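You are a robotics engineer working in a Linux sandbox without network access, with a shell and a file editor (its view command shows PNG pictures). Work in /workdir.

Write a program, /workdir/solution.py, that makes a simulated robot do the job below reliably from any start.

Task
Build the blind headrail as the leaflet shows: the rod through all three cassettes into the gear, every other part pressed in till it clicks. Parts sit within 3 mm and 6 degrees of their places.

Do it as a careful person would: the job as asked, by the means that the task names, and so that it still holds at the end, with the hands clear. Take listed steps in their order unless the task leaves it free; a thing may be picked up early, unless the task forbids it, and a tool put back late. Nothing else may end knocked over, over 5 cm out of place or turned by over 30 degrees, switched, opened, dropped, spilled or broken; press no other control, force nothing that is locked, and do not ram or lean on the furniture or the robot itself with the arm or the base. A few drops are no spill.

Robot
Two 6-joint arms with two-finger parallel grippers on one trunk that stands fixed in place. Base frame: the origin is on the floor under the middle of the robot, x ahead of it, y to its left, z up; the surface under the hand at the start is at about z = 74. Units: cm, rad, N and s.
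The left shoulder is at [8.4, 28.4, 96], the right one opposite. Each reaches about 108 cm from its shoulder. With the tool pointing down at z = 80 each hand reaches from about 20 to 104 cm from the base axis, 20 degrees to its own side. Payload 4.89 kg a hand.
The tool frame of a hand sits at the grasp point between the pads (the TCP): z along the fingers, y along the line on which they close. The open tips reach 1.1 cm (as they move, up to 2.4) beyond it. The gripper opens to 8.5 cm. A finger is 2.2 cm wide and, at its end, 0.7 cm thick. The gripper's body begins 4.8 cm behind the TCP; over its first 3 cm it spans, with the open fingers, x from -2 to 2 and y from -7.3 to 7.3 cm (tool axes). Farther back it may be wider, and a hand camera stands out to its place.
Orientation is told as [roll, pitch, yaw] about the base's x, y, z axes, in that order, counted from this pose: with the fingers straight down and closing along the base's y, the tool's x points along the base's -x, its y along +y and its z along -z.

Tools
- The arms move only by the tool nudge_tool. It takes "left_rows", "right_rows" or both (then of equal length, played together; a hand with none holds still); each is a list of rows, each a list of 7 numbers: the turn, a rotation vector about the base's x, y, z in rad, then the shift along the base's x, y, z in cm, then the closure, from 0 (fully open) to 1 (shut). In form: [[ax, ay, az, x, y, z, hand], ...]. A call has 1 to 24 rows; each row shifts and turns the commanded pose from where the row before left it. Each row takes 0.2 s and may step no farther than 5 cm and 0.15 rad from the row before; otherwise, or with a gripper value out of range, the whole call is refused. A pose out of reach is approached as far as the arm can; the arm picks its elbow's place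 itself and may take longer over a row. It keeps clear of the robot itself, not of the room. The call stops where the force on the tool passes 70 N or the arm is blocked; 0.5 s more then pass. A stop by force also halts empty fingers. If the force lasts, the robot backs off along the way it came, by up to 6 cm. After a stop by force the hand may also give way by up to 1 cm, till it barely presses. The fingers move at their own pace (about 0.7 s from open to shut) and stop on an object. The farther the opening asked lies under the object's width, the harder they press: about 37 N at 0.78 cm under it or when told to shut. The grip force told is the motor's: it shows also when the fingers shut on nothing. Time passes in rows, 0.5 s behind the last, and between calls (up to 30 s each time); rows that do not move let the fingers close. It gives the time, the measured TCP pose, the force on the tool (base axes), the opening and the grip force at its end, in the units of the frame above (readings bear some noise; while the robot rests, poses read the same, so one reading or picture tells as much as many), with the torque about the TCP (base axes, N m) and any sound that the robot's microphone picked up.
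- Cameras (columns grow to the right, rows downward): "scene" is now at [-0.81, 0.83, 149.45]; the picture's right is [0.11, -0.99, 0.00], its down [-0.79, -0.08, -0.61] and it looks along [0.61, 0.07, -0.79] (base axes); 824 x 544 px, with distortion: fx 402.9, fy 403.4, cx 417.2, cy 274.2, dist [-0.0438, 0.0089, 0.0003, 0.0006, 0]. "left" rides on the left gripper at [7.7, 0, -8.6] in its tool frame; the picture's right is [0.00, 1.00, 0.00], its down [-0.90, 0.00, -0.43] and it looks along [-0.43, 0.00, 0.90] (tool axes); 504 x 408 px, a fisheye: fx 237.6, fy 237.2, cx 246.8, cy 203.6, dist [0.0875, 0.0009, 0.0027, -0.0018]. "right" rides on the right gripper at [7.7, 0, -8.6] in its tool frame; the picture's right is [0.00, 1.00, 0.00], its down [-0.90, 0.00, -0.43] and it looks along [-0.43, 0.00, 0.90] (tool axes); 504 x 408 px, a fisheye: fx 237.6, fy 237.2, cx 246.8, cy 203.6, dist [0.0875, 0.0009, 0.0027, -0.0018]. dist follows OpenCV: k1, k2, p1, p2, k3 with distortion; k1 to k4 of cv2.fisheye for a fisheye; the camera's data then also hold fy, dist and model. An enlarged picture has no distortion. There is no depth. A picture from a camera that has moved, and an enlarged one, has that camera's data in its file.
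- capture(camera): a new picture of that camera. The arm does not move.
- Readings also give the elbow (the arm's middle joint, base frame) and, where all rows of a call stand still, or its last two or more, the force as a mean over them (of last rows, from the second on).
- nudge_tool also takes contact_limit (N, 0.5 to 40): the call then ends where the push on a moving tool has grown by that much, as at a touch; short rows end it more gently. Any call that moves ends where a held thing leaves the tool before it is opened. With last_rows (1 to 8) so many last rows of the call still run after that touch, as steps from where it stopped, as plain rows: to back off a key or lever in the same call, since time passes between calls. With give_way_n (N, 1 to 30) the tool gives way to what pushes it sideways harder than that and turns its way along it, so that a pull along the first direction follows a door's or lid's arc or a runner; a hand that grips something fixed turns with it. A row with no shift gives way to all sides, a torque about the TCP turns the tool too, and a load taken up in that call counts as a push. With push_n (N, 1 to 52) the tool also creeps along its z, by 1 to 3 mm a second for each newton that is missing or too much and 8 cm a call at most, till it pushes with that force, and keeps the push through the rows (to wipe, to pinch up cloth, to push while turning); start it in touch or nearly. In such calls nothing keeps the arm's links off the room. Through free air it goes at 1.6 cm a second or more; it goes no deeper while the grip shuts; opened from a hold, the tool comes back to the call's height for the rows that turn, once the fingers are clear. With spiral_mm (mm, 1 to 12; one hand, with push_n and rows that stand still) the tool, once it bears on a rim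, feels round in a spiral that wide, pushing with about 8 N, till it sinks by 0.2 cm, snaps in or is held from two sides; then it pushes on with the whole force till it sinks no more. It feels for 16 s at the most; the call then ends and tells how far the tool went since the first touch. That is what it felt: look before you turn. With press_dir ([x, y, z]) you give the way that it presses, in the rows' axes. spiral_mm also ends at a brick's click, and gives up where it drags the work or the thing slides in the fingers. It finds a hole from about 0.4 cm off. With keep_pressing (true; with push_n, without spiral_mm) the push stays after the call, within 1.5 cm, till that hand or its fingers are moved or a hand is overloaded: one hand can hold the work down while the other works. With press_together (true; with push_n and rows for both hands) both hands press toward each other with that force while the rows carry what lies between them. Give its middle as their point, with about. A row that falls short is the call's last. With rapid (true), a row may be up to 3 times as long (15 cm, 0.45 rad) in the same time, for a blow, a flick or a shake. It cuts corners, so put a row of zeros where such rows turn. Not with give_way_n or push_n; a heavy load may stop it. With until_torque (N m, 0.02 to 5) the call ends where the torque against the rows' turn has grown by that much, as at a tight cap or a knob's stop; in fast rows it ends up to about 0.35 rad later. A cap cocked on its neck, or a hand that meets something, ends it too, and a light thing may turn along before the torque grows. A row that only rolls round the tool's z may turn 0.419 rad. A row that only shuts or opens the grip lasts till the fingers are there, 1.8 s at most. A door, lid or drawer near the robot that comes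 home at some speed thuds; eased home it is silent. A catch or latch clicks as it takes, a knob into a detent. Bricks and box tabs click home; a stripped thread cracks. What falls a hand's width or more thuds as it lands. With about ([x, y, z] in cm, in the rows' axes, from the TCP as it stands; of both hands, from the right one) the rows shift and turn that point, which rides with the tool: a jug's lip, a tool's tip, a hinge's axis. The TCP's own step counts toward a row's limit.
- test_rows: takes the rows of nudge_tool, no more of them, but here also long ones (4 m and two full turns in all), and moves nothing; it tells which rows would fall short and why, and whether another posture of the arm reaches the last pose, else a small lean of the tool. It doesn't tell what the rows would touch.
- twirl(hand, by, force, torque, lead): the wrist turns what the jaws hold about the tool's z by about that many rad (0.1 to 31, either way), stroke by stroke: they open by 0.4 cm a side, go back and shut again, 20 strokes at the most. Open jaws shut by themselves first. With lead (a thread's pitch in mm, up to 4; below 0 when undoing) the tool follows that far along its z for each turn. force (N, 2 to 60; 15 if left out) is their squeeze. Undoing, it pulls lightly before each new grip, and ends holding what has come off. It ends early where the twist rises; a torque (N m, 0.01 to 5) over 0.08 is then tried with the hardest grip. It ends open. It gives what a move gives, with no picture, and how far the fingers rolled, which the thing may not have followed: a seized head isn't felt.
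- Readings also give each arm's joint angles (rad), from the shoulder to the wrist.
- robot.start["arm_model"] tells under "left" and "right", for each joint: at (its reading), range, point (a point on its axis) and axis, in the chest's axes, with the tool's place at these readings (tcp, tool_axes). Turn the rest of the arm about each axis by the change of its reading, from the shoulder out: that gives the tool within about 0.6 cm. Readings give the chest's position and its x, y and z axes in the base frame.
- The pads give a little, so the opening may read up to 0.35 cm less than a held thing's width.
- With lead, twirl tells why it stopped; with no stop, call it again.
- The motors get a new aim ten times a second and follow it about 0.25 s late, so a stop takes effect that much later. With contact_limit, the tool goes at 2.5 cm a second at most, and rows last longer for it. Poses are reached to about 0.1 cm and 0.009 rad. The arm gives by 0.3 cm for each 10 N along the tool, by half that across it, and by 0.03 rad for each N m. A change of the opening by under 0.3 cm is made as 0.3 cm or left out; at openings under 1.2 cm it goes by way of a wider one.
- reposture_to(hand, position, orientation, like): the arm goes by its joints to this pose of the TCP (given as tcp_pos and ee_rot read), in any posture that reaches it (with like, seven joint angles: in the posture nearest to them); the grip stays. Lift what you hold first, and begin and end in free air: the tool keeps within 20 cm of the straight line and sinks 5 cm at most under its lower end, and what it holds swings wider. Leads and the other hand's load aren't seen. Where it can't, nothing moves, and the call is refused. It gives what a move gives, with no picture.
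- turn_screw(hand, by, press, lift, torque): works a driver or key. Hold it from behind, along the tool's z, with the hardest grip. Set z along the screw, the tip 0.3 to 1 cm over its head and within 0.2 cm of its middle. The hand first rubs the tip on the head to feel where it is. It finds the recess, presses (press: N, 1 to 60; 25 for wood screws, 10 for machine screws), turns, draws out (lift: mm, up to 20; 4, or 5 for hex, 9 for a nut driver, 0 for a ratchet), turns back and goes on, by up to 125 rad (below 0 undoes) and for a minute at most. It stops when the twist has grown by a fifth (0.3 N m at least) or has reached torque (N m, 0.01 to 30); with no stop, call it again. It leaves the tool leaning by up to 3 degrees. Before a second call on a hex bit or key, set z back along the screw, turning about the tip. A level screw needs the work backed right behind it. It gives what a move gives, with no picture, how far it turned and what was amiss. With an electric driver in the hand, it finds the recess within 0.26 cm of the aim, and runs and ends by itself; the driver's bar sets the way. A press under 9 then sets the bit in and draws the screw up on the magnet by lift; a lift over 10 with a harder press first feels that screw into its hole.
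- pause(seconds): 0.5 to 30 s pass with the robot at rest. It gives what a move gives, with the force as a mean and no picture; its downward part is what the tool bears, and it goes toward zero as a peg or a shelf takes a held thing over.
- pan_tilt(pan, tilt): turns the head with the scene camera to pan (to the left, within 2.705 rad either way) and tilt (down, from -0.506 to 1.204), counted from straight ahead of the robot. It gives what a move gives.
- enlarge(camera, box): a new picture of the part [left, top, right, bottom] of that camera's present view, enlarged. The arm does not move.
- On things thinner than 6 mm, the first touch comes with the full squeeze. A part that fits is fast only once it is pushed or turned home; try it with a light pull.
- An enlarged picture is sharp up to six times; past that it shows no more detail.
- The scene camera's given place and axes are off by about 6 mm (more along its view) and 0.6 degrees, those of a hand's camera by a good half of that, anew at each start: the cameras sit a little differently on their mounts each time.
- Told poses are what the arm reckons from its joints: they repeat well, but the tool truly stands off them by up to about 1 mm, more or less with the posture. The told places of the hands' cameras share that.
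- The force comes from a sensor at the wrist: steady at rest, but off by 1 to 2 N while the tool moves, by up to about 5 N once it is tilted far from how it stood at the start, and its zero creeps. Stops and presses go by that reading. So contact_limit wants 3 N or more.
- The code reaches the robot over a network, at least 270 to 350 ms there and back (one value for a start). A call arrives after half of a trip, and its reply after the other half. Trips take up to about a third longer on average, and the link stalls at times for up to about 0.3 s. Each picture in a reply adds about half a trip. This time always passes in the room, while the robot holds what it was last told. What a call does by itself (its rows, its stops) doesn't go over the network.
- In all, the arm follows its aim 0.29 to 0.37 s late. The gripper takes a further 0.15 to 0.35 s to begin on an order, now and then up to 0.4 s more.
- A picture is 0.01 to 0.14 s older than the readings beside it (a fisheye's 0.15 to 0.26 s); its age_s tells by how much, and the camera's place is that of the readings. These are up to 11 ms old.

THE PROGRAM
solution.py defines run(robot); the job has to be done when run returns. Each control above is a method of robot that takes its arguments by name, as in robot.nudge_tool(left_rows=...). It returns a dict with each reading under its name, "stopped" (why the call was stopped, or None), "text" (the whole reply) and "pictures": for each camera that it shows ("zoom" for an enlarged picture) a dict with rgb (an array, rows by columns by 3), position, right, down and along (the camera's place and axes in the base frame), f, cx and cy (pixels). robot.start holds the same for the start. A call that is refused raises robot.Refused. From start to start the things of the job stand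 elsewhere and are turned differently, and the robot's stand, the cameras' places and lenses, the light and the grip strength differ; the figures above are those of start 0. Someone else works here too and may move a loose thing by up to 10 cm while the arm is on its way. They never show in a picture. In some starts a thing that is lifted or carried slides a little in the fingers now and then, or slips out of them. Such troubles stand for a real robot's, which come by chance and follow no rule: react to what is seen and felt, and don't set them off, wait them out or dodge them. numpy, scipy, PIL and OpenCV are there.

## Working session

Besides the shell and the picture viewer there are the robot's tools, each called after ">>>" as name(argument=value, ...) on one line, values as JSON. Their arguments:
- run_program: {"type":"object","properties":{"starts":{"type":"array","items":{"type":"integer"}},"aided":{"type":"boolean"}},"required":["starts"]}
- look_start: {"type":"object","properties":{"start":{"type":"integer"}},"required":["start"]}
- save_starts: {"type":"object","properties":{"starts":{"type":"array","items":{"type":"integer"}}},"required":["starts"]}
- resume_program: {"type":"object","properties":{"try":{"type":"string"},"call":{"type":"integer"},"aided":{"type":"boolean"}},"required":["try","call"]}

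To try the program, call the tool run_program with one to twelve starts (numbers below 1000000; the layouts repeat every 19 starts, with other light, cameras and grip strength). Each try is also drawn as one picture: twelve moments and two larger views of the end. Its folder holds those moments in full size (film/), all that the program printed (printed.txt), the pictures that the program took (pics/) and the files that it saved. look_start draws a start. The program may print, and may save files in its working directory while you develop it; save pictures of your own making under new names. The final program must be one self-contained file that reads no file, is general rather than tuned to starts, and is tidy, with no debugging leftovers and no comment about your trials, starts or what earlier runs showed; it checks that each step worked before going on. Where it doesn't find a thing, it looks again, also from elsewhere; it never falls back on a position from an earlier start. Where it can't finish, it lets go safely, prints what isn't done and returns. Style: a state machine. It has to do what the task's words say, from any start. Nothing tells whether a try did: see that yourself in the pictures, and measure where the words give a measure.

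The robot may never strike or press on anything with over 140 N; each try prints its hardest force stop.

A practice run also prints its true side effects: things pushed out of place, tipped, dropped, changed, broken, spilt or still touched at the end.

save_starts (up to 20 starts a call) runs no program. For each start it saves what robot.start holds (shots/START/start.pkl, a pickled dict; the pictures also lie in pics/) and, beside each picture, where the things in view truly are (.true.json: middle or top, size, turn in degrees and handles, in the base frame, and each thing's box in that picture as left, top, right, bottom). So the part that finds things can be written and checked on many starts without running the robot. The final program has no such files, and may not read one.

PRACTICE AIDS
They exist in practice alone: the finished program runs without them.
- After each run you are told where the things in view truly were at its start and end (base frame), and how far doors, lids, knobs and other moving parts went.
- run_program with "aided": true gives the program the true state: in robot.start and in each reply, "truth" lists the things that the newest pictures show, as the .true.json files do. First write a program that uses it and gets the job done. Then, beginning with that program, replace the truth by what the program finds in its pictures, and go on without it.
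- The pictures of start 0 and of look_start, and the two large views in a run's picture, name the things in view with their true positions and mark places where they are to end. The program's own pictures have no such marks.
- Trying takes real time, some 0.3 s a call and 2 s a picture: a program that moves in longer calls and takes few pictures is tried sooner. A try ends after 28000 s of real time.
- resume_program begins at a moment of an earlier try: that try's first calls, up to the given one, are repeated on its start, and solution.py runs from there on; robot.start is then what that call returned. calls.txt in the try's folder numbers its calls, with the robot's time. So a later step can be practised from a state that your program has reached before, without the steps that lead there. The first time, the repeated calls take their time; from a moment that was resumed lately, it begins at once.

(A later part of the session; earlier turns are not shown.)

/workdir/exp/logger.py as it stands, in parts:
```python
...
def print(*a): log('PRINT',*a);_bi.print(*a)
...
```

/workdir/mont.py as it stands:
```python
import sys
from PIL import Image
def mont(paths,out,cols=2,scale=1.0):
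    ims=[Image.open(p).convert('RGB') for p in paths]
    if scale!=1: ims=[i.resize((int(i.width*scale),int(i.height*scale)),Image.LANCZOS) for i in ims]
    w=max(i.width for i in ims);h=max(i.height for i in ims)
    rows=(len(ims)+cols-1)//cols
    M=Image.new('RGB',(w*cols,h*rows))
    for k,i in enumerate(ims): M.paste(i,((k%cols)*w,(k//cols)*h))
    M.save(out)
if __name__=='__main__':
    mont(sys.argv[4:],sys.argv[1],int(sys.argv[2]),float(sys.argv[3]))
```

```bash
cd /workdir; sed -n 296,356p src/j_job.py; cat src/d_models.py
```

```text
    def make_room(self):
        """Where the hand can't get at a part, its nearest neighbour is put aside."""
        others = [p for p in self.bench.loose if p is not self.part and distance(p.pose, self.part.pose) < 10]
        self.part.sure = False
        if not others:
            raise Trouble(f"the hand can't get at the {self.part.kind.name}")
        self.part, self.aside = min(others, key=lambda p: distance(p.pose, self.part.pose)), True
        return State.INSPECT

    def set_down(self):
        """Puts the held part down on a free spot, with the wanted side on top if that can be done."""
        bench, arm, part = self.bench, self.arm, self.part
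        grasp = Grasp(inv(self.hold), self.grasp.width, self.grasp.width + 1.4)
        tops = [self.top] * (self.top is not None) + [nearest_axis(-grasp.tool[:3, 2])]
        options = (T for top in tops for T in itertools.islice(placings(bench, arm, part, grasp, top), 12))
        for T in options:
            at = T @ grasp.tool
            if self.bring(arm, shifted(at, 5 * Z), [at]):
                break
        else:
            raise Trouble(f"there is no place for the {part.kind.name}")
        arm.go(shifted(at, 2 * Z))
        self.measure_hold()
        at = T @ inv(self.hold)
        if arm.room(at, bench.obstacles(), grasp.opening) < 0.03:
            arm.go(shifted(arm.aim, 3 * Z))
            return State.SET_DOWN
        if not arm.steer(shifted(at, 0.4 * Z), 0.4, 5):
            arm.steer(shifted(at, -0.5 * Z), 0.08, 3)
        part.pose = shifted(T, (arm.pose[:3, 3] - at[:3, 3]) * (1, 1, 0))
        part.sure = abs(arm.pose[2, 3] - at[2, 3]) < 0.6
        arm.let_go(grasp.opening)
        bench.loose.append(part)
        arm.go(backed_off(arm.aim), 1.0)
        return State.CHOOSE

    def seat(self):
        """The present step's seat in the channel's frame, and the way along x to the free side."""
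        kind, x = self.steps[0]
        return pose(None, (x, 0, kind.seat_height)), 1 if x <= 0 else -1

    def round_seat(self, top=WALL_TOP):
        seat, inward = self.seat()
        return self.round_rail(seat[0, 3] + 5.0 * inward, 7.5, top)

    def insert(self):
        """Lowers the held part into its seat, by what one picture shows of both, and lets go."""
        bench, arm, kind = self.bench, self.arm, self.part.kind
        seat, inward = self.seat()
        seat = max(kind.twins(seat), key=lambda T: inward * (T @ inv(self.hold))[0, 0])
        rim = WALL_TOP + kind.half[2] - kind.seat_height
        channel = bench.channel

        def at(height, along=kind.entry_shift, across=0.0):
            return channel @ shifted(seat, (along, across, height)) @ inv(self.hold)

        def lower(goal, step, limit):
            return arm.steer(goal, step, limit, apply(self.hold, -kind.half * Z))

        def height():
            return (inv(channel) @ arm.pose @ self.hold)[2, 3] - kind.seat_height
# ----------------------------------------------------------------------------------------------
# The things of the job. The channel's frame: origin under its middle, x from the gear's end to
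# the plug's end, z up. A part's frame: origin in its middle, axes as when it is mounted.
# ----------------------------------------------------------------------------------------------

TABLE_HEIGHT, BOARD_THICKNESS = 74.0, 0.9
BOARD_HALF = np.array([43.0, 16.0])
ROD_RESTS = [((x - 0.5, -11.7, 0), (x + 0.5, -7.3, 1.2)) for x in (-15.0, 9.0)]
CHANNEL_HALF_LENGTH, CHANNEL_HALF_WIDTH = 18.0, 1.695
WALL_THICKNESS, WALL_TOP, FLOOR_TOP = 0.228, 3.15, 0.25
GEAR_SEAT, CASSETTE_SEATS, PLUG_SEAT, CLIP_SEATS = -17.75, (-11.2, 0.0, 11.2), 16.9, (-5.6, 5.6)
ROD_HALF_LENGTH, ROD_HALF_WIDTH, ROD_HEIGHT = 16.6, 0.25, 1.95
LEAFLET_SIZE, LEAFLET_LEAN = (42.0, 29.7), 27.0
PLUG_CHAMFER = 0.13


def board_shape():
    """The frame of the board: origin on top of its middle, x along it."""
    shape = Shape(0.6)
    for rim in (0.0, 0.8):
        shape.rectangle((0, 0, 0), Z, (BOARD_HALF[0] - rim) * X, (BOARD_HALF[1] - rim) * Y)
    return shape


def leaflet_shape():
    """The frame of the leaflet: origin on the table under its lower edge, x to its back."""
    shape = Shape(1.0)
    lean = rot(Y, LEAFLET_LEAN)
    up = lean @ Z * LEAFLET_SIZE[1] / 2
    shape.rectangle(up, lean @ -X, LEAFLET_SIZE[0] / 2 * Y, up)
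    return shape


def channel_shape():
    shape = Shape(0.2)
    end, outer = CHANNEL_HALF_LENGTH, CHANNEL_HALF_WIDTH
    inner = outer - WALL_THICKNESS
    shape.box((-end, -outer, 0), (end, outer, FLOOR_TOP), edges=False)
    for side in (-1, 1):
        low, high = sorted((side * inner, side * outer))
        shape.box((-end, low, 0), (end, high, WALL_TOP), edges=False)
        for y in (low, high):
            for a, b in ((-end, -7.2), (-4.0, 4.0), (7.2, end)):
                shape.line((a, y, WALL_TOP), (b, y, WALL_TOP), Z)
            for x in (-end, end):
                shape.line((x, y, 0.5), (x, y, WALL_TOP - 0.2), np.sign(x) * X)
        for x in (-end, end):
            shape.add([(x, y, WALL_TOP) for y in np.linspace(low, high, 5)[1:-1]], Y, Z, Z)
        for seat, way, face in itertools.product(CLIP_SEATS, (-1, 1), (-1, 1)):
            at = (seat + way, (low + high) / 2 + face * WALL_THICKNESS / 2)
            shape.add([(*at, WALL_TOP - down) for down in (0.12, 0.24, 0.36)], Z, face * Y, face * Y)
        shape.line((side * end, -1.2, FLOOR_TOP), (side * end, 1.2, FLOOR_TOP), Z)
        shape.line((side * end, -1.5, 0), (side * end, 1.5, 0), side * X)
    for x in CASSETTE_SEATS:
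        shape.circle((x, 0, FLOOR_TOP), Z, 0.39, 24)
    return shape


def rod_shape():
    shape = Shape(0.3)
    half = np.array([ROD_HALF_LENGTH, ROD_HALF_WIDTH, ROD_HALF_WIDTH])
    shape.box(-half, half)
    for end in (-1, 1):
        ends = Shape(0.06)
        ends.rectangle(end * half * X, end * X, half * Y, half * Z)
        ends.samples[:, 9:12] = np.round(ends.samples[:, :3] / half * (0, 0.55, 0.55))
        shape.samples = np.vstack([shape.samples, ends.samples])
    return shape


def gear_shape():
    shape = Shape()
    shape.box((-0.25, -1.4, -2.3), (1.75, 1.4, 2.3))
    shape.box((-1.72, -1.68, -2.28), (-0.36, 1.68, 2.28), radius=0.3)
    shape.circle((-1.78, 0, -0.6), -X, 1.1, 36)
    shape.rectangle((1.75, 0, -0.6), X, 0.5 * Y, 0.5 * Z)
    return shape


def cassette_shape():
    shape = Shape()
    shape.box((-2.6, -1.4, -2.1), (2.6, 1.4, 2.1))
    shape.rectangle((0, 0, 2.1), Z, 1.85 * X, 1.04 * Y)
    for end in (-1, 1):
        shape.rectangle((2.6 * end, 0, -0.4), end * X, 0.47 * Y, 0.47 * Z)
    return shape


def plug_shape():
    shape = Shape(0.15)
    shape.box((-0.89, -1.39, -2.19), (0.89, 1.39, 2.19))
    return shape


def clip_shape():
    shape = Shape(0.15)
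    shape.box((-1, -1.975, 0.6), (1, 1.975, 0.8), edges=False)
    shape.rectangle((0, 0, 0.8), Z, X, 1.975 * Y)
    for side in (-1, 1):
        low, high = sorted((side * 1.77, side * 1.975))
        shape.box((-1, low, -0.8), (1, high, 0.6), edges=False)
        shape.circle((0, 0.82 * side, 0.8), Z, 0.24, 12)
        shape.line((-1, 1.975 * side, -0.8), (1, 1.975 * side, -0.8), side * Y, -Z)
        shape.line((side, -1.7, 0.6), (side, 1.7, 0.6), side * X, -Z)
        for end in (-1, 1):
            shape.line((end, 1.975 * side, -0.8), (end, 1.975 * side, 0.8), side * Y, end * X)
            shape.line((end, 1.77 * side, -0.3), (end, 1.77 * side, 0.6), -side * Y, end * X)
    return shape


@dataclass(eq=False)
class Kind:
    """A kind of part. ups: which way is up, in its own axes, where it lies on a level top."""
    name: str
    shape: Shape
    half: np.ndarray
    colour: str
    ups: tuple
    seat_height: float
    two_way: bool = True
    grip_width: float = 2.8
    grip_depth: float = 1.05
    grip_shift: float = 0.0
    entry_shift: float = 0.0
    press_opening: float = 0.0
    view_yaws: tuple = (45, 135, 225, 315)

    @property
    def box(self):
        return -self.half, self.half

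    def drop(self, R):
        """How far its lowest point is under its middle, when it is turned by R."""
        return -min((corners(box) @ R[2]).min() for box in self.shape.solid)

    def twins(self, T):
        """The poses that can't be told from T."""
        return [T, T @ pose(rot(Z, 180))] if self.two_way else [T]


GEAR = Kind("gear", gear_shape(), np.array([1.77, 1.68, 2.3]), "dark",
            (rot(Z, 7.6) @ Y, rot(Z, -7.6) @ -Y, Z, -Z, X, -X), 2.55,
            two_way=False, grip_shift=1.1, entry_shift=-0.25)
CASSETTE = Kind("cassette", cassette_shape(), np.array([2.6, 1.4, 2.1]), "blue", (Y, Z, -Z, X), 2.35,
                press_opening=2.0)
PLUG = Kind("plug", plug_shape(), np.array([0.9, 1.4, 2.2]), "red", (X, Y, Z), 2.45, entry_shift=0.15)
CLIP = Kind("clip", clip_shape(), np.array([1.0, 1.975, 0.8]), "grey", (Z, -Z, X, Y), 2.55,
            grip_width=3.95, grip_depth=1.2)
KINDS = (GEAR, CASSETTE, PLUG, CLIP)
BOARD, LEAFLET, CHANNEL, ROD = board_shape(), leaflet_shape(), channel_shape(), rod_shape()
```

```bash
cd /workdir; cat src/f_arm.py src/h_bench.py
```

```text
class Trouble(Exception):
    """A step didn't go as planned."""


def enlarge(robot, name, lens, camera, points):
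    """Enlarges the box that the points take in a camera's plain picture."""
    q = apply(inv(camera), points)
    q[:, 2] = np.maximum(q[:, 2], 1.0)
    matrix = np.array([[lens["f"], 0, lens["cx"]], [0, lens.get("fy", lens["f"]), lens["cy"]], [0, 0, 1]])
    project = cv2.fisheye.projectPoints if lens.get("model") == "fisheye" else cv2.projectPoints
    distortion = np.array(lens.get("dist", np.zeros(4)), float)
    uv = project(q[None], np.zeros(3), np.zeros(3), matrix, distortion)[0].reshape(-1, 2)
    size = np.array(np.shape(lens["rgb"])[1::-1])
    low = np.clip(uv.min(0), 0, size - 40)
    high = np.clip(uv.max(0), low + 40, size)
    return robot.enlarge(camera=name, box=[int(v) for v in (*low, *high)])["pictures"]["zoom"]


class Head:
    """The scene camera."""

    def __init__(self, robot):
        self.robot, self.lens, self.correction = robot, None, np.eye(4)

    def turn_to(self, pan, tilt):
        self.robot.pan_tilt(pan=pan, tilt=tilt)
        self.lens = self.robot.capture(camera="scene")["pictures"]["scene"]

    def look(self, points):
        picture = enlarge(self.robot, "scene", self.lens, camera_pose(self.lens), points)
        return View(picture, self.correction)

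    def overview(self):
        rows, columns = np.shape(self.lens["rgb"])[:2]
        reply = self.robot.enlarge(camera="scene", box=[40, 0, columns - 40, rows - 44])
        return View(reply["pictures"]["zoom"], self.correction)

    def tiles(self, board):
        """Close views that together cover the board and the table round it."""
        return [self.look(apply(board, corners(((x0, y0, -0.9), (x1, y1, 3.1)))))
                for y0, y1 in ((-21, 9), (3, 38)) for x0, x1 in ((15, 58), (-21, 21), (-58, -15))]


class Arm:
    """One arm with its hand and camera. aim is the pose that it was last told to take."""

    def __init__(self, robot, name):
        self.robot, self.name = robot, name
        start = robot.start
        self.linkage = Linkage(start["arm_model"][name], np.array(start["chest position"]))
        self.read(start)
        self.aim = self.pose
        self.asked_opening = self.opening
        self.lens = start["pictures"][name]
        self.mount = inv(self.pose) @ camera_pose(self.lens)
        self.correction = np.eye(4)
        self.home = pose(DOWN, (42, np.copysign(47, self.linkage.base[1]), 104))
        self.load = np.zeros((0, 4))
        self.clicked = False

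    def read(self, reply):
        R = Rotation.from_euler("xyz", reply[self.name + "_ee_rot"]).as_matrix() @ DOWN
        self.pose = pose(R, reply[self.name + "_tcp_pos"])
        self.opening = reply[self.name + "_grip_width"]
        self.force = np.array(reply[self.name + "_wrist_force"])

    def rows(self, poses):
        closure = float(np.clip(1 - self.asked_opening / FULL_OPENING, 0, 1))
        return [[*map(float, rotvec(B @ inv(A))), *map(float, B[:3, 3] - A[:3, 3]), closure]
                for A, B in zip([self.aim] + poses, poses)]

    def follow(self, poses, **options):
        """Goes through the poses, one a row. Returns why it stopped early, or None."""
        for first in range(0, len(poses), 24):
            start, chunk = self.aim, poses[first:first + 24]
            reply = self.robot.nudge_tool(**{self.name + "_rows": self.rows(chunk)}, **options)
            self.read(reply)
            heard = reply["text"].lower().partition("heard")[2]
            self.clicked |= "snap" in heard or "click" in heard
            self.aim = chunk[-1]
            give = 1.6 + 0.05 * np.linalg.norm(self.force)
            astray = distance(self.pose, self.aim) > give or turn_between(self.pose, self.aim) > 6
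            if reply["stopped"] or astray:
                self.aim = self.pose
                if "row's line" in (reply["stopped"] or "") and turn_between(start, chunk[-1]) < 1e-3:
                    way = unit(chunk[-1][:3, 3] - start[:3, 3])
                    self.aim = shifted(start, way * (way @ (self.pose - start)[:3, 3]))
                return reply["stopped"] or "it fell short"
        return None

    def move(self, goal, step=1.5, **options):
        """Goes straight to a pose, by step cm a row."""
        poses = between(self.aim, goal, shift=step, turn=min(0.1, 0.1 * step))
        return self.follow(poses + [goal], **options)

    def go(self, goal, step=1.5):
        """Like move, through what should be free air."""
        stopped = self.move(goal, step)
        if stopped and "left the tool" in stopped and not len(self.load):
            stopped = self.move(goal, step)
        if stopped:
            raise Trouble(f"the {self.name} hand was stopped: {stopped}")

    def steer(self, goal, step=0.15, limit=4, point=np.zeros(3)):
        """A careful move that brings a point of the tool frame exactly. True if it met something.

        The arm doesn't make very small turns, so those are made up for by a shift."""
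        self.aim = shifted(self.aim, 0.6 * (self.pose - self.aim)[:3, 3])
        if turn_between(self.pose, goal) < 0.5:
            goal = pose(self.aim[:3, :3], apply(goal, point) - self.pose[:3, :3] @ point)
        else:
            self.aim = self.aim @ twist([0, 0, 0, *rotvec(inv(self.aim) @ self.pose) / 2])
        return self.move(goal, step, contact_limit=limit) is not None

    def press(self, touch, most):
        """Comes down to about this pose and presses ever harder, till a click or so many N."""
        self.steer(shifted(touch, 1.5 * Z), 0.5)
        rest = self.force
        self.move(shifted(touch, -0.4 * Z), 0.15, contact_limit=4)
        for _ in range(24):
            push = self.force - rest
            if self.clicked or push[2] > most:
                break
            step = 0.012 * push * (1, 1, 0) - 0.27 * Z
            self.follow([shifted(self.aim, share * step) for share in (0.5, 1, 1)])
        self.go(shifted(self.aim, (touch[2, 3] + 1.5 - self.aim[2, 3]) * Z), 0.5)

    def set_opening(self, opening):
        if abs(opening - self.asked_opening) > 0.05:
            self.asked_opening = opening
            self.follow([self.aim] * 3)

    def carry(self, box, hold):
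        """Notes the room that a held thing takes; hold is its pose in the tool frame."""
        self.load = placed(hold, spheres_in(box, 0.9, 0.1))

    def let_go(self, opening):
        self.set_opening(min(opening, FULL_OPENING))
        self.load = np.zeros((0, 4))

    def room(self, T, obstacles, opening=None):
        """The gap that the arm leaves at a pose, as it is or with an empty hand so far open."""
        posture = self.linkage.posture(T)
        if posture is None:
            return -np.inf
        if opening is None:
            spheres = np.vstack([hand_spheres(round(self.opening, 1)), self.load])
        else:
            spheres = hand_spheres(round(opening, 1))
        return min(clearance(posture[1], obstacles), clearance(placed(T, spheres), obstacles))

    def can_follow(self, poses, obstacles, gap):
        postures = [self.linkage.posture(T) for T in poses]
        if any(p is None for p in postures):
            return False
        if np.abs(np.diff([p[0] for p in postures])).max(initial=0) > 90:
            return False
        return all(self.room(T, obstacles) >= gap for T in poses)

    def accepts(self, poses):
        """Asks the robot whether it would keep clear of itself."""
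        picks = np.unique(np.linspace(0, len(poses) - 1, min(len(poses), 24)).round().astype(int))
        try:
            reply = self.robot.test_rows(**{self.name + "_rows": self.rows([poses[i] for i in picks])})
        except self.robot.Refused:
            return False
        return "would fall short" not in reply["text"]

    def route(self, goal, obstacles, then=()):
        """A clear way to the goal, as one pose a row, or None. The poses of then must work too."""
        start = self.aim
        gap = min(1.5, self.room(goal, obstacles) - 0.1, self.room(start, obstacles) - 0.1)
        if not np.isfinite(gap):
            return None
        stride = np.clip(2 * gap + 0.7, 1.5, 3.5)
        hub = self.linkage.base * (1, 0.35, 1) + (46, 0, 0)
        ways = [[]]
        for height in max(start[2, 3], goal[2, 3]) + np.array([0, 3, 7, 14]):
            a, b = (shifted(T, (height - T[2, 3]) * Z) for T in (start, goal))
            ways += [[a, b], [a, pose(goal[:3, :3], a[:3, 3]), b], [a, pose(start[:3, :3], b[:3, 3]), b],
                     [a] + [pose(T[:3, :3], [*hub[:2], height]) for T in (start, goal)] + [b]]
        refusals = 0
        for way, long_way in itertools.product(ways, (False, True)):
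            stops = [start] + way + [goal]
            legs = [between(A, B, long_way and turn_between(A, B) > 1, stride, 0.125)
                    for A, B in zip(stops, stops[1:]) if not np.allclose(A, B)]
            poses = [T for leg in legs for T in leg + leg[-1:]] or [goal]
            if refusals < 8 and self.can_follow([start] + poses, obstacles, gap):
                if self.accepts(poses + list(then)):
                    return poses
                refusals += 1
        return None

    def travel(self, goal, obstacles, then=()):
        """Goes to the goal by a clear way. False if there is none."""
        poses = self.route(goal, obstacles, then)
        if poses is None:
            return False
        stopped = self.follow(poses)
        if stopped:
            raise Trouble(f"the {self.name} hand was stopped on its way: {stopped}")
        self.aim = pose(self.aim[:3, :3], (self.aim[:3, 3] + self.pose[:3, 3]) / 2)
        return True

    def vantage(self, target, yaw, lean, away):
        """The pose from which the camera looks at a point, from so far away."""
        R = tool_rotation(yaw, lean)
        return pose(R, target - R @ apply(self.mount, away * Z))

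    def look(self, points):
        """An enlarged picture of the part of the view that holds the points."""
        picture = enlarge(self.robot, self.name, self.lens, self.pose @ self.mount, points)
        view = View(picture, self.correction)
        view.tool = view.told @ inv(self.mount)
        view.blinds.append((view.tool, hand_blind(self.opening)))
        return view


# ----------------------------------------------------------------------------------------------
# What is known of the bench, and the ways to pick a part up and to put it down.
# ----------------------------------------------------------------------------------------------

APPROACH, LIFT = 6.0, 6.5
CHANNEL_BOX = ((-CHANNEL_HALF_LENGTH, -1.8, 0), (CHANNEL_HALF_LENGTH, 1.8, 3.4))
ROD_BOX = ROD.solid[0]
ROD_RUN_UP = ((CHANNEL_HALF_LENGTH, -3.0, -1.0), (53.0, 3.0, 6.0))
WALLS = [((-90, -60, -75), (-70, 100, 120)), ((-90, 61, -75), (90, 80, 120))]


class Bench:
    """The poses of the board, the leaflet, the channel, the loose rod and the loose parts."""

    def __init__(self):
        self.board = self.leaflet = self.channel = self.rod = None
        self.loose = []
        self.rail, self.rail_boxes = CHANNEL, [CHANNEL_BOX]

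    def mount(self, shape, box, offset):
        self.rail = self.rail.joined(shape, offset)
        self.rail_boxes.append(np.add(box, offset))

    def level(self, T):
        """A pose laid flat on the board."""
        return pose(rot(Z, heading(T[:3, 0])), [*T[:2, 3], self.board[2, 3]])

    def sheet(self, depth):
        """The pose and the box of the leaflet."""
        width, height = LEAFLET_SIZE
        return (self.leaflet @ pose(rot(Y, LEAFLET_LEAN)),
                ((-0.3, -width / 2, 0), (depth, width / 2, height)))

    def blinds(self):
        return [(self.channel, self.rail_boxes), (self.sheet(0.3)[0], [self.sheet(0.3)[1]])]

    def known(self):
        """(pose, box) of all that isn't a loose part."""
        found = [(T, box) for T, boxes in self.blinds() for box in boxes]
        found += [(self.board, box) for box in ROD_RESTS]
        return found + ([] if self.rod is None else [(self.rod, ROD_BOX)])

    def things(self, without=None):
        """The obstacles on the table and round it."""
        found = [Obstacle(self.board, box, 0.25) for box in ROD_RESTS + WALLS]
        found.append(Obstacle(*self.sheet(9.0), 0.8))
        if without is not CHANNEL:
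            found += [Obstacle(self.channel, box, 0.1) for box in self.rail_boxes]
        if self.rod is not None and without is not ROD:
            found.append(Obstacle(self.rod, ROD_BOX, 0.25))
        return found + [Obstacle(p.pose, p.kind.box, 0.1 if p.sure else 0.3)
                        for p in self.loose if p is not without]

    def obstacles(self, without=None):
        if self.board is None:
            return [Obstacle(pose(), ((25, -100, 0), (130, 100, TABLE_HEIGHT + 8)))]
        x, y = BOARD_HALF + 0.3
        return self.things(without) + [
            Obstacle(self.board, ((-66, -21, -75), (66, 61, -BOARD_THICKNESS))),
            Obstacle(self.board, ((-x, -y, -1), (x, y, 0)))]

    def free_spots(self, near, without=None):
        """Level places with room for a part, the handiest first."""
        spots = apply(self.board, grid((0, 10, 1), (56, 22), 2.0))
        things = self.things(without) + [Obstacle(self.channel, ROD_RUN_UP)]
        room = np.min([box_distance(spots, o.pose, o.box) - o.margin for o in things], axis=0)
        good = (room > 4.5) & np.array([abs(rim_gap(self.board, s)[0]) > 3.9 for s in spots])
        cost = (np.linalg.norm(spots - near, axis=1) - 6 * np.minimum(room, 8)
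                + 0.7 * np.linalg.norm(spots - self.channel[:3, 3], axis=1))
        chosen = []
        for spot in spots[good][cost[good].argsort()]:
            if len(chosen) < 14 and all(np.linalg.norm(spot - other) > 5 for other in chosen):
                chosen.append(spot)
        return chosen


@dataclass(eq=False)
class Grasp:
    """A way to hold a part. tool: the tool's pose in the part's frame."""
    tool: np.ndarray
    width: float
    opening: float


def grasp_at(tips, approach, closing, width, gap):
    R = np.column_stack([np.cross(closing, approach), closing, approach])
    return Grasp(pose(R, tips - approach * tip_reach(width)), width, width + 2 * gap)


def mounting_grasps(kind):
    """From above, by the sides, with the tips above the channel's walls."""
    return [grasp_at(kind.grip_shift * X + (kind.half[2] - share * kind.grip_depth) * Z,
                     -Z, side * Y, kind.grip_width, gap)
            for gap in (0.9, 0.5, 0.3) for share in (1.0, 0.75)
            for side in ((-1, 1) if kind.two_way else (-1,))]


def moving_grasps(kind, up, to):
    """Grasps on a part whose axis up points upward, that can put it down with the axis to upward."""
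    if up @ to > 0.5:
        closings = [np.roll(up, k) for k in (1, 2)]
        ways = [(c, np.cross(c, up), lean) for lean in (0, 20, -20, 38, -38) for c in closings]
    else:
        ways = [(np.cross(up, to), to, lean) for lean in (38, 45, 52, 31, 59)]
    grasps = []
    for gap, depth, (closing, toward, lean) in itertools.product(
            (0.9, 0.5, 0.3), (0.6, 0.3, 0.0, -0.3, -0.6, -1.0), ways):
        approach = -(np.cos(np.radians(lean)) * up + np.sin(np.radians(lean)) * toward)
        overlap = depth + (kind.half / np.maximum(np.abs(approach), 1e-3)).min()
        if overlap > 0.7 and not (kind is CLIP and abs(closing @ Z) > 0.5):
            width = 2 * abs(kind.half @ closing)
            sides = sorted((-1, 1), key=lambda side: -side * np.cross(closing, approach) @ toward)
            grasps += [grasp_at(depth * approach, approach, side * closing, width, gap) for side in sides]
    return grasps


def backed_off(T, way=APPROACH):
    return shifted(T, -way * T[:3, 2])


def has_room(arm, T, grasp, obstacles):
    """Whether the hand can come to T and leave it, open along its fingers and shut straight up."""
    checks = [(T, grasp.width, 0.15), (T, grasp.opening, 0.15), (backed_off(T), grasp.opening, 0.8)]
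    checks += [(backed_off(T, way), grasp.opening, 0.15) for way in (1.5, 3.5)]
    checks += [(shifted(T, up * Z), grasp.width, 0.15) for up in (1.5, 3.5, LIFT)]
    return all(arm.room(at, obstacles, opening) >= gap for at, opening, gap in checks)


def direct_steps(part):
    """(axis to stand on top, grasps) for what brings a part nearer to its seat; None: mount it."""
    if part.up @ Z > 0.5:
        return [(None, mounting_grasps(part.kind))]
    tops = [Z] if part.up @ Z > -0.5 else [X, -X, Y, -Y] if part.kind in (CLIP, PLUG) else [Y, -Y]
    return [(to, moving_grasps(part.kind, part.up, to)) for to in tops]


def placings(bench, arm, part, grasp, to):
    """Poses in which the arm can put a part down so that it can go on with it, the handiest first."""
    obstacles = bench.obstacles(part)
    R = standing_on(to)
    for spot in bench.free_spots(part.place, part):
        height = ground(bench.board, spot) + part.kind.drop(R)
        poses = [pose(rot(Z, yaw) @ R, [*spot[:2], height]) for yaw in range(0, 360, 30)]
        for T in sorted(poses, key=lambda T: turn_between(T @ grasp.tool, DOWN)
                        + turn_between(T @ grasp.tool, part.pose @ grasp.tool)):
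            if has_room(arm, T @ grasp.tool, grasp, obstacles) and any(
                    has_room(arm, T @ g.tool, g, obstacles)
                    for _, grasps in direct_steps(Part(part.kind, T, 1.0))
                    for g in grasps[:len(grasps) // 3]):
                yield T


def picks(bench, arms, part, aside):
    """(arm, grasp, axis to stand on top) for each way to go on with a part, the best first."""
    obstacles = bench.obstacles(part)
    steps = [] if aside else direct_steps(part)
    for to, grasps in steps + [(part.up, moving_grasps(part.kind, part.up, part.up))]:
        misses = 0
        for grasp, arm in itertools.product(grasps, arms):
            if misses < 12 and has_room(arm, part.pose @ grasp.tool, grasp, obstacles):
                if to is None or next(placings(bench, arm, part, grasp, to), None) is not None:
                    yield arm, grasp, to
                else:
                    misses += 1
```

View /workdir/runs/016_start1/film.png

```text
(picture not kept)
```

```bash
cd /workdir; awk '/== INSERT call 458/{f=1} f' runs/016_start1/out.txt | cut -c1-220 | head -60; ls runs/016_start1/pics | tail -30
```

```text
== INSERT call 458 t 906.7 real 519 plug [ 77.19 -26.22  76.14] x[ 0.5  -0.87 -0.  ] z[-0. -0.  1.]
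   [460] t=912.9 r 24  [60.35, -12.31, 86.89] [-0.002, -0.004, -0.849] F [0.9, -0.9, 0.0] w 2.81  
   [461] t=915.2 r 7  [56.19, -8.86, 87.04] [-0.005, -0.003, -1.579] F [1.1, -0.6, -0.2] w 2.81  
   [462] enlarge right 
  > find_held 0.1s plug sup 0.82 moved [-0.09  0.04  0.14] 0.3deg TRUE d=[ 0.03 -0.03 -0.24] yaw 89.0 tilt 0
  > find_rail 0.2s sup 0.88 marks 0.80 moved [-0.04  0.05 -0.02] 0.02deg TRUE d=[ 0.04  0.01 -0.03] yaw -90.0 tilt 0
   [463] t=918.4 r 6 6 [56.27, -8.76, 84.78] [-0.005, 0.005, -1.579] F [0.3, -0.5, 0.9] w 2.81  
   [464] enlarge right 
  > find_held 0.1s plug sup 0.86 moved [-0.06  0.01  0.1 ] 0.8deg TRUE d=[-0.03 -0.17 -0.28] yaw 89.0 tilt 0
  > find_rail 0.2s sup 0.88 marks 0.78 moved [ 0.   -0.02 -0.02] -0.00deg TRUE d=[ 0.04 -0.01 -0.02] yaw -90.0 tilt 0
   [465] t=921.1 r 4 4 [56.28, -8.68, 84.58] [-0.005, -0.01, -1.58] F [0.8, -0.9, 1.0] w 2.81  
   [466] t=923.0 r 5 4 [56.25, -8.65, 84.27] [-0.005, -0.01, -1.58] F [0.8, 0.3, -0.1] w 2.81  
   [467] t=925.8 r 9 4 [56.26, -8.68, 83.25] [-0.005, -0.01, -1.58] F [1.1, -0.4, 1.0] w 2.81  
   [468] t=928.1 r 9 6 [56.28, -8.67, 82.57] [-0.007, -0.009, -1.58] F [0.4, -0.6, 0.6] w 2.81 CONTACT 
   [469] t=929.7 r 5 6 [56.28, -8.66, 82.56] [-0.007, -0.009, -1.58] F [-0.2, -1.1, 0.7] w 2.81 CONTACT 
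   [470] t=931.2 r 5 6 [56.28, -8.66, 82.56] [-0.007, -0.01, -1.58] F [-0.2, -1.2, 2.2] w 2.81 CONTACT 
   [471] t=932.7 r 5 6 [56.28, -8.66, 82.56] [-0.007, -0.01, -1.58] F [0.0, -1.2, 1.4] w 2.81 CONTACT 
   [472] t=934.3 r 3 4 [56.28, -8.63, 82.56] [-0.007, -0.014, -1.58] F [-0.5, -2.7, 3.9] w 2.81  
   [473] t=936.1 r 19 6 [56.28, -8.54, 82.49] [-0.007, -0.012, -1.579] F [0.4, -2.2, 0.4] w 2.81 CONTACT 
   [474] t=938.0 r 18 6 [56.29, -8.53, 82.48] [-0.007, -0.01, -1.579] F [0.4, -1.0, 0.7] w 2.81 CONTACT 
   [475] t=939.8 r 18 6 [56.29, -8.53, 82.46] [-0.007, -0.008, -1.579] F [0.5, -0.4, 0.9] w 2.81 CONTACT 
   [476] t=941.7 r 3  [56.29, -8.53, 82.46] [-0.007, -0.008, -1.579] F [0.7, -0.8, 0.8] w 4.0  
   [477] t=944.1 r 7  [56.29, -8.52, 87.97] [-0.007, -0.008, -1.579] F [0.3, -1.4, 1.0] w 4.0  
== PRESS call 477 t 944.1 real 565 plug [56.31 -8.71 78.69] x[0.01 1.   0.  ] z[ 0.01 -0.    1.  ]
   [478] enlarge right 
  > find_rail 0.2s sup 0.80 marks 0.48 moved [0.01 0.05 0.05] 0.01deg TRUE d=[ 0.05 -0.06  0.04] yaw -90.0 tilt 0
  > find_held 0.1s plug sup 0.84 moved [ 1.29 -0.01 -0.91] 38.0deg TRUE d=[-0.   -0.06 -0.29] yaw 89.0 tilt 38
  > seating [-1.3 -0.   0.9] [ -0.  -38.    0.2] clicked False TRUE [-1.3  -0.1   1.25] tilt 38
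   [479] t=946.7 r 3  [56.29, -8.52, 87.96] [-0.007, -0.008, -1.579] F [0.6, -1.1, 0.9] w 4.61  
   [480] t=950.7 r 15 6 [56.25, -3.03, 83.94] [0.004, -0.663, -1.585] F [-1.0, -1.5, 0.2] w 4.61  
   [481] t=953.7 r 10 6 [56.25, -5.17, 81.16] [0.002, -0.663, -1.585] F [-0.7, -0.8, -0.2] w 4.61  
   [482] t=955.9 r 3  [56.24, -5.16, 81.17] [0.004, -0.663, -1.585] F [-0.9, -1.2, -0.1] w 2.81  
   [483] t=958.6 r 8  [56.25, -5.25, 87.65] [0.002, -0.668, -1.583] F [-1.4, -2.1, -3.7] w 2.81  
== INSERT call 483 t 958.6 real 577 plug [56.3  -7.36 78.31] x[-0.   -0.79  0.62] z[0.01 0.62 0.79]
   [485] t=961.5 r 7  [56.24, -8.81, 87.13] [0.002, 0.002, -1.583] F [1.3, 0.0, 0.3] w 2.81  
   [486] enlarge right 
  > find_held 0.1s plug sup 0.81 moved [-0.16  0.02 -0.01] 0.8deg TRUE d=[ 0.04  0.05 -0.22] yaw 89.0 tilt 6
  > find_rail 0.2s sup 0.83 marks 0.54 moved [ 0.   -1.59 -0.01] -0.19deg TRUE d=[ 0.05 -0.05 -0.01] yaw -90.0 tilt 0
   [487] t=964.7 r 7 6 [56.2, -10.25, 84.64] [0.0, 0.007, -1.583] F [0.3, -1.2, 1.1] w 2.81  
   [488] enlarge right 
  > find_held 0.1s plug sup 0.82 moved [-0.21  0.02  0.07] 5.2deg TRUE d=[ 0.04 -0.11 -0.23] yaw 89.0 tilt 6
  > find_rail 0.2s sup 0.85 marks 0.70 moved [ 0.06 -0.02 -0.02] -0.12deg TRUE d=[ 0.1  -0.06 -0.02] yaw -90.0 tilt 0
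   [489] t=968.4 r 9 4 [56.19, -10.45, 84.39] [0.0, 0.107, -1.588] F [0.6, -0.3, 0.6] w 2.81  
   [490] t=970.2 r 4 4 [56.2, -10.45, 84.04] [-0.002, 0.105, -1.588] F [0.8, -1.3, 0.7] w 2.81  
   [491] t=973.0 r 9 4 [56.24, -10.47, 83.19] [0.0, 0.105, -1.588] F [2.0, -1.1, 0.8] w 2.81  
   [492] t=975.2 r 9 6 [56.2, -10.45, 82.44] [0.0, 0.107, -1.588] F [1.2, -0.6, -0.6] w 2.81 CONTACT 
   [493] t=976.8 r 6 6 [56.2, -10.45, 82.46] [-0.002, 0.105, -1.588] F [0.9, -0.9, 0.4] w 2.81 CONTACT 
   [494] t=978.4 r 6 6 [56.2, -10.45, 82.46] [-0.002, 0.105, -1.588] F [1.0, -1.0, -0.1] w 2.81 CONTACT 
   [495] t=979.9 r 6 6 [56.2, -10.45, 82.45] [-0.002, 0.105, -1.588] F [0.7, -0.9, 0.3] w 2.81 CONTACT 
   [496] t=981.5 r 3 4 [56.21, -10.42, 82.46] [-0.002, 0.101, -1.588] F [0.4, -3.3, 2.8] w 2.81  
   [497] t=983.3 r 20 6 [56.22, -10.37, 82.38] [-0.002, 0.105, -1.588] F [1.5, -0.8, 0.5] w 2.81 CONTACT 
   [498] t=985.1 r 19 6 [56.22, -10.37, 82.39] [-0.002, 0.105, -1.588] F [1.6, -1.0, 0.8] w 2.81 CONTACT 
   [499] t=986.9 r 19 6 [56.22, -10.37, 82.39] [-0.002, 0.105, -1.588] F [1.7, -0.7, 0.8] w 2.81 CONTACT 
   [500] t=988.9 r 3  [56.22, -10.37, 82.4] [0.0, 0.105, -1.588] F [1.8, -0.5, 0.6] w 4.0  
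   [501] t=991.3 r 7  [56.18, -10.34, 87.9] [0.0, 0.105, -1.588] F [0.3, -1.0, 0.0] w 4.0  
== PRESS call 501 t 991.3 real 625 plug [ 56.25 -10.37  78.78] x[-0.02 -1.   -0.  ] z[ 0. -0.  1.]
   [502] enlarge right 
  > find_rail 0.2s sup 0.79 marks 0.54 moved [-0.03  0.    0.1 ] 0.03deg TRUE d=[ 0.07 -0.06  0.09] yaw -90.0 tilt 0
  > find_held 0.1s plug sup 0.85 moved [ 1.44 -0.01 -0.86] 38.9deg TRUE d=[-0.06 -0.02 -0.15] yaw 89.0 tilt 39
  > seating [-1.34 -0.    1.01] [ -0.1 -38.9  -0. ] clicked False TRUE [-1.3  -0.1   1.25] tilt 39
471_zoom.json
471_zoom.png
473_zoom.json
473_zoom.png
474_zoom.json
474_zoom.png
477_zoom.json
477_zoom.png
480_zoom.json
480_zoom.png
483_zoom.json
483_zoom.png
487_zoom.json
487_zoom.png
495_zoom.json
495_zoom.png
505_zoom.json
505_zoom.png
513_zoom.json
513_zoom.png
515_zoom.json
515_zoom.png
530_zoom.json
530_zoom.png
538_zoom.json
538_zoom.png
540_zoom.json
540_zoom.png
555_zoom.json
555_zoom.png
```

```bash
cd /workdir; cat exp/logger.py exp/full.py build.sh dev.py
```

```text
import pickle as _pk, time as _time, io as _io, os as _os, builtins as _bi
np.set_printoptions(precision=3,suppress=True,linewidth=200)
_L=open('out.txt','w')
def log(*a): _L.write(' '.join(map(str,a))+'\n');_L.flush()
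def print(*a): log('PRINT',*a);_bi.print(*a)
class Logged:
    """dev only: records calls"""
    def __init__(s,r,n=0):
        s.r=r;s.start=r.start;s.Refused=r.Refused;s.n=n;s.truth={};s.note(r.start);s.time=0
    def note(s,rep):
        if rep.get('truth'): s.truth=rep['truth']
    def __getattr__(s,name):
        if name.startswith('__'): raise AttributeError(name)
        def call(**kw):
            try: rep=getattr(s.r,name)(**kw)
            except s.r.Refused as e:
                s.n+=1;log('   REFUSED',name,e);raise
            s.n+=1;s.note(rep);s.time=rep.get('time',s.time)
            for p in rep.get('pictures',{}).values(): p['n']=s.n
            extra=[l[:90] for l in rep['text'].split('\n') if not l.startswith(('left_','right_','time','chest','head','left joints','right joints','stopped in'))]
            if name=='nudge_tool':
                h='left' if 'left_rows' in kw else 'right';st=rep['stopped'] or ''
                st='CONTACT' if 'as much as was asked' in st else st[:160]
                log(f'   [{s.n}] t={rep.get("time")}',h[0],len(kw[h+'_rows']),kw.get('contact_limit',''),rep[h+'_tcp_pos'],rep[h+'_ee_rot'],'F',rep[h+'_wrist_force'],'w',rep[h+'_grip_width'],st,extra or '')
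            elif name=='test_rows':
                if 'would fall short' in rep['text']: log(f'   [{s.n}] test',rep['text'][:160].replace('\n',' '))
            else: log(f'   [{s.n}]',name,kw.get('camera',''),extra if name not in('enlarge','capture') else '')
            return rep
        return call
# dev harness: traces, checkpoints
_SHARED={'GEAR':GEAR,'CASSETTE':CASSETTE,'PLUG':PLUG,'CLIP':CLIP,'ROD':ROD,'CHANNEL':CHANNEL,'BOARD':BOARD,'LEAFLET':LEAFLET}
_CLS={c.__name__:c for c in (Job,Arm,Head,Bench,Part,Grasp,Shape,Linkage)}
def _freeze(o,memo):
    for k,v in _SHARED.items():
        if o is v: return ('@shared',k)
    if isinstance(o,Logged): return ('@robot',)
    if isinstance(o,View): return ('@view',o.n,o.told,o.pose,o.f,o.centre,[(T,[np.array(b) for b in bx]) for T,bx in o.blinds],getattr(o,'tool',None))
    if type(o).__name__ in _CLS:
        if id(o) in memo: return ('@ref',id(o))
        memo.add(id(o));return ('@obj',type(o).__name__,id(o),{k:_freeze(v,memo) for k,v in o.__dict__.items()})
    if isinstance(o,(list,tuple)): return ('@seq',isinstance(o,list),[_freeze(v,memo) for v in o])
    if isinstance(o,dict): return {k:(np.zeros(np.shape(v)[:2]+(0,)) if k=='rgb' else _freeze(v,memo)) for k,v in o.items()}
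    if isinstance(o,enum.Enum): return o.name
    return o
def _thaw(o,memo,robot,load=None):
    t=lambda v:_thaw(v,memo,robot,load)
    if isinstance(o,dict): return {k:t(v) for k,v in o.items()}
    if isinstance(o,tuple):
        if o[0]=='@shared': return _SHARED[o[1]]
        if o[0]=='@robot': return robot
        if o[0]=='@ref': return memo[o[1]]
        if o[0]=='@view': return load(o)
        if o[0]=='@seq': return (list if o[1] else tuple)(t(v) for v in o[2])
        x=memo[o[2]]=object.__new__(_CLS[o[1]]);x.__dict__.update(t(o[3]));return x
    return o
def _pp(T):
    return 'None' if T is None else '%s x%s z%s'%(np.round(T[:3,3],2),np.round(T[:3,0],2),np.round(T[:3,2],2))
def run(robot,resume=None):
    resume=RESUME
    ck=None
    if resume:
        f=open('/workdir/runs/%s/ck.pkl'%resume[0],'rb')
        while ck is None or ck[0]!=resume[1]: ck=_pk.load(f)
    R=Logged(robot,resume[1] if resume else 0)
    trace=open('trace.pkl','wb');cks=open('ck.pkl','wb');G=globals()
    init=View.__init__
    def vinit(s,picture,*a,**k): init(s,picture,*a,**k);s.n=picture.get('n')
    View.__init__=vinit
    def near(T,name):
        c=[t for t in R.truth if name in t['name']]
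        if not c or T is None: return ''
        t=min(c,key=lambda t:np.linalg.norm(T[:3,3]-t['centre']));return 'TRUE d=%s yaw %s tilt %s'%(np.round(T[:3,3]-t['centre'],2),t['yaw'],t['tilt'])
    def nm(shape): return next((k.name for k in KINDS if k.shape is shape),'rod' if shape is ROD else 'channel')
    depth=[0]
    def wrap(name,say):
        f=G[name]
        def g(*a,**k):
            fa=_freeze(a,set()) if not depth[0] else None
            depth[0]+=1;t0=_time.process_time()
            try: r=f(*a,**k)
            finally: depth[0]-=1
            if not depth[0]:
                _pk.dump((R.n,name,fa,_freeze(r,set()),R.truth),trace);trace.flush()
                log('  >',name,'%.1fs'%(_time.process_time()-t0),say(r,*a))
            return r
        G[name]=g
    wrap('find_held',lambda r,v,s,T:'%s sup %.2f moved %s %.1fdeg %s'%(nm(s),support([v],s,r),np.round(v.tool[:3,:3].T@(r-T)[:3,3],2),turn_between(r,T),near(r,nm(s))))
    wrap('find_again',lambda r,v,s,T,*a:'%s sup %.2f moved %s %.1fdeg %s'%(nm(s),support([v],s,r),np.round((r-T)[:3,3],2),turn_between(r,T),near(r,nm(s))))
    wrap('find_rail',lambda r,v,s,T:'None' if r is None else 'sup %.2f marks %.2f moved %s %.2fdeg %s'%(support([v],s,r),support([v],s.crosswise(),r),np.round((r-T)[:3,3],2),heading(r[:3,0])-heading(T[:3,0]),near(shifted(r,1.7*Z),'channel')))
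    wrap('find_near',lambda r,v,k,*a:'%s %s'%(k.name,[round(support([v],k.shape,T),2) for T in r[:4]]))
    wrap('way_up',lambda r,V,k,T:'%s sure %.0f sup %.2f %s %s'%(k.name,r[1],support(V,k.shape,r[0]),_pp(r[0]),near(r[0],k.name)))
    wrap('find_parts',lambda r,*a:[(p.kind.name,round(p.score,2),near(p.pose,p.kind.name)[5:28]) for p in r[:10]])
    wrap('find_rod',lambda r,*a:near(r,'rod'))
    wrap('find_held_rod',lambda r,o,s,T:'sup %.2f %.2f moved %s %s %s'%(support([o],ROD,r),support([s],ROD,r),np.round((r-T)[:3,3],2),np.round(np.degrees(rotvec(r@inv(T))),2),near(r,'rod')))
    wrap('slide_rod',lambda r,V,T,*a:'%s %s'%(np.round((r-T)[:3,3],2),near(r,'rod')))
    wrap('floor_darkness',lambda r,*a:r)
    wrap('adjust',lambda r,V,th,*a:'cor %s %s sup %s %s'%(r[0][:3,3],np.degrees(rotvec(r[0])),[round(support([v],th[-1][0],r[1][-1]),2) for v in V],near(shifted(r[1][-1],1.7*Z),'channel')))
    t00=_time.time()
    def state_wrap(st):
        f=getattr(Job,st.name.lower())
        def g(job):
            _pk.dump((R.n,st.name,_freeze(job,set())),cks);cks.flush()
            log('==',st.name,'call',R.n,'t',R.time,'real %d'%(_time.time()-t00),name_of(job.steps[0][0]) if job.steps else '',_pp(job.part.pose) if job.part else '')
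            if STOP and STOP(job,st): return State.DONE
            r=f(job)
            return r
        setattr(Job,st.name.lower(),g)
    ms=Job.measure_seating
    def ms2(job):
        r=ms(job);c=[t for t in R.truth if 'channel' in t['name']];p=[t for t in R.truth if job.part.kind.name in t['name']]
        tr=''
        if c and p:
            C=pose(rot(Z,c[0]['yaw']),np.subtract(c[0]['centre'],(0,0,1.7)));q=[apply(inv(C@job.seat()[0]),t['centre']) for t in p];k=int(np.argmin(np.linalg.norm(q,axis=1)));tr='%s tilt %s'%(np.round(q[k],2),p[k]['tilt'])
        log('  > seating',np.round(r[:3,3],2),np.round(np.degrees(rotvec(r)),1),'clicked',job.arm.clicked,'TRUE',tr);return r
    Job.measure_seating=ms2
    for st in State:
        if st is not State.DONE: state_wrap(st)
    if ck:
        job=_thaw(ck[2],{},R);job.__dict__.setdefault('in_seat',False);job.run(State[ck[1]])
    else: Job(R).run()
    log('END real %d'%(_time.time()-t00),'t',R.time,'calls',R.n)
#!/bin/bash
# build.sh            : final file
# build.sh dev [RESUME-expr] [STOP-expr] : dev build with logger, traces and checkpoints
cd /workdir
if [ "$1" = dev ]; then { cat src/[a-y]_*.py exp/logger.py exp/full.py; echo "RESUME=${2:-None}"; echo "STOP=${3:-None}"; } > solution.py
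elif [ -n "$1" ]; then cat src/[a-y]_*.py exp/logger.py $1 > solution.py; else cat src/[a-z]_*.py > solution.py; fi
python3 -m py_compile solution.py
import glob,pickle,json,os
_src=''.join(open(f).read() for f in sorted(glob.glob('/workdir/src/[a-y]_*.py')))
exec(compile(_src,'src','exec'))
np.set_printoptions(precision=3,suppress=True,linewidth=170)
def draw(view,items,gain=None):
    im=view.rgb.astype(np.float32)
    if gain is None: gain=min(3,110/max(im.mean(),1))
    im=np.clip(im*gain,0,255).astype(np.uint8).copy()
    for k,(shape,T) in enumerate(items):
        _,uv,_=view.edges(shape,T)
        for u in uv: cv2.circle(im,(int(round(u[0]*16)),int(round(u[1]*16))),14,[(255,0,0),(0,255,0),(255,255,0),(255,0,255)][k%4],-1,cv2.LINE_AA,4)
    return im
def show(ims,cols=3,path='/tmp/a.png',scale=1):
    if scale!=1: ims=[cv2.resize(i,None,fx=scale,fy=scale,interpolation=cv2.INTER_AREA) for i in ims]
    h=max(i.shape[0] for i in ims);w=max(i.shape[1] for i in ims);cols=min(cols,len(ims))
    M=np.zeros((h*((len(ims)+cols-1)//cols),w*cols,3),np.uint8)
    for k,i in enumerate(ims):
        if i.ndim==2: i=np.dstack([i]*3)
        M[k//cols*h:k//cols*h+i.shape[0],k%cols*w:k%cols*w+i.shape[1]]=i
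    cv2.imwrite(path,M[...,::-1])
def fitdims(V,build,q,T,sig,n=4,reach=(.2,.15,.1,.06)):
    """joint fit of dims and pose; shape must keep its sample count"""
    q0=np.array(q,float);q=q0.copy()
    for it in range(n):
        s=build(q);T=refine(V,s,T,[.3,.3,.3,.1,.1,.1],reaches=(reach[it],)*2)
        ms=[match(v,s,T,reach[it]) for v in V];ms=[m for m in ms if m]
        base=s.samples[:,:3]
        idx=[]
        for m in ms:
            i=np.array([np.argmin(np.abs(np.linalg.norm(base-p,axis=1)-s.samples[:,12])) for p in m.points]);idx.append((i,m.points-base[i]))
        def res(x):
            S=build(x[6:],s).samples[:,:3];r=[]
            for m,(i,o) in zip(ms,idx):
                m.points=S[i]+o;r.append(m.misses(T@twist(x[:6]))*np.sqrt(m.weights))
            return np.concatenate(r+[(x[6:]-q0)/sig])
        r=least_squares(res,np.r_[np.zeros(6),q],loss='cauchy',x_scale=.05);q=r.x[6:];T=T@twist(r.x[:6])
        print(q,np.median(np.abs(r.fun)))
    return q,T
class FixShape(Shape):
    def line(self,a,b,fa,fb=None,radius=0.):
        a,b=np.array(a,float),np.array(b,float);n=14
        self.add(a+(np.arange(n)[:,None]+.5)/n*(b-a),unit(b-a),fa,fa if fb is None else fb,radius)
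    def circle(self,c,n,r):
        sp=self.spacing;self.spacing=6.3*r/30;Shape.circle(self,c,n,r);self.spacing=sp
```

```bash
cd /workdir; python3 mont.py /tmp/a.png 2 0.8 runs/016_start1/pics/{513,515,530,555}_zoom.png; python3 - <<'E'
from PIL import Image
print(Image.open('/tmp/a.png').size)
E
grep -n "rod\|Rod" runs/016_start1/out.txt | tail -8 | cut -c1-200; awk '/== PUSH_ROD/{f=1} /== SURVEY call 413/{f=0} f' runs/016_start1/out.txt | cut -c1-200; ls /workdir/pics | head -30
```

```text
(806, 806)
229:  > find_again 0.0s rod sup 0.80 moved [ 0.08  1.2  -0.  ] 0.3deg TRUE d=[0.06 1.21 0.01] yaw -90.0 tilt 0
235:== HOLD_CHANNEL call 374 t 727.6 real 301 rod 
243:== FEED_ROD call 381 t 742.1 real 316 rod 
248:  > find_held_rod 0.3s sup 0.52 0.95 moved [ 0.   -0.03  0.01] [-0.08 -0.01 -0.15] TRUE d=[-0.07 -0.09  0.01] yaw -91.0 tilt 0
254:  > find_held_rod 0.3s sup 0.52 0.71 moved [-0.05 -5.   -0.08] [-0.02 -0.01 -0.03] TRUE d=[-0.11 -5.02 -0.12] yaw -91.0 tilt 0
263:== PUSH_ROD call 397 t 783.8 real 383 rod 
266:  > slide_rod 0.0s [0.03 3.   0.  ] TRUE d=[-0.02 -2.01 -0.01] yaw -90.0 tilt 1
279:  > slide_rod 0.0s [0. 0. 0.] TRUE d=[ 0.09 -0.03  0.05] yaw -90.0 tilt 0
== PUSH_ROD call 397 t 783.8 real 383 rod 
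   [398] t=787.9 r 15  [56.01, -32.09, 83.32] [-0.002, -0.002, -1.586] F [1.8, -0.2, 0.9] w 4.0  
   [399] enlarge right 
  > slide_rod 0.0s [0.03 3.   0.  ] TRUE d=[-0.02 -2.01 -0.01] yaw -90.0 tilt 1
   [400] t=790.8 r 3  [56.01, -32.07, 83.32] [-0.004, -0.002, -1.586] F [1.7, -0.4, 0.7] w 0.0  
   [401] t=793.8 r 10 5 [56.1, -28.46, 81.24] [-0.004, -0.003, -1.586] F [1.6, -1.1, 0.5] w 0.0  
   [402] t=796.2 r 7 5 [56.11, -28.44, 78.65] [-0.004, -0.003, -1.586] F [1.0, -1.0, 0.1] w 0.0  
   [403] t=802.0 r 24 8 [56.06, -18.86, 78.65] [-0.004, -0.003, -1.586] F [1.0, -1.2, 0.5] w 0.0  
   [404] t=803.2 r 1 8 [56.07, -18.87, 78.66] [-0.004, -0.003, -1.586] F [1.2, -1.1, 0.6] w 0.0  
   [405] t=807.4 r 16 8 [56.22, -12.84, 78.68] [-0.004, -0.003, -1.586] F [0.2, -0.4, 0.6] w 0.0  
   [406] t=809.8 r 7 8 [56.31, -10.55, 78.66] [-0.004, -0.003, -1.586] F [1.0, -1.2, -0.2] w 0.0  
   [407] t=814.6 r 19 8 [56.31, -8.53, 78.65] [-0.004, -0.003, -1.586] F [0.4, -1.3, 0.6] w 0.0  
   [408] t=816.3 r 3  [56.3, -9.08, 78.66] [-0.002, -0.003, -1.586] F [1.8, -0.6, 0.2] w 0.0  
   [409] t=818.7 r 7  [56.31, -9.09, 82.69] [-0.002, -0.003, -1.586] F [0.8, -0.1, 0.3] w 0.0  
   [410] t=820.1 r 2  [56.3, -10.01, 83.25] [-0.004, -0.002, -1.586] F [0.8, 0.0, 0.4] w 4.0  
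   [411] enlarge right 
  > slide_rod 0.0s [0. 0. 0.] TRUE d=[ 0.09 -0.03  0.05] yaw -90.0 tilt 0
   [412] t=822.6 l 3  [56.38, 22.79, 79.02] [-0.002, 0.002, 1.564] F [0.7, -0.7, 0.1] w 4.84  
   [413] t=825.1 l 8  [56.35, 22.82, 85.0] [-0.002, 0.002, 1.564] F [1.3, 0.1, -0.4] w 4.84  
```

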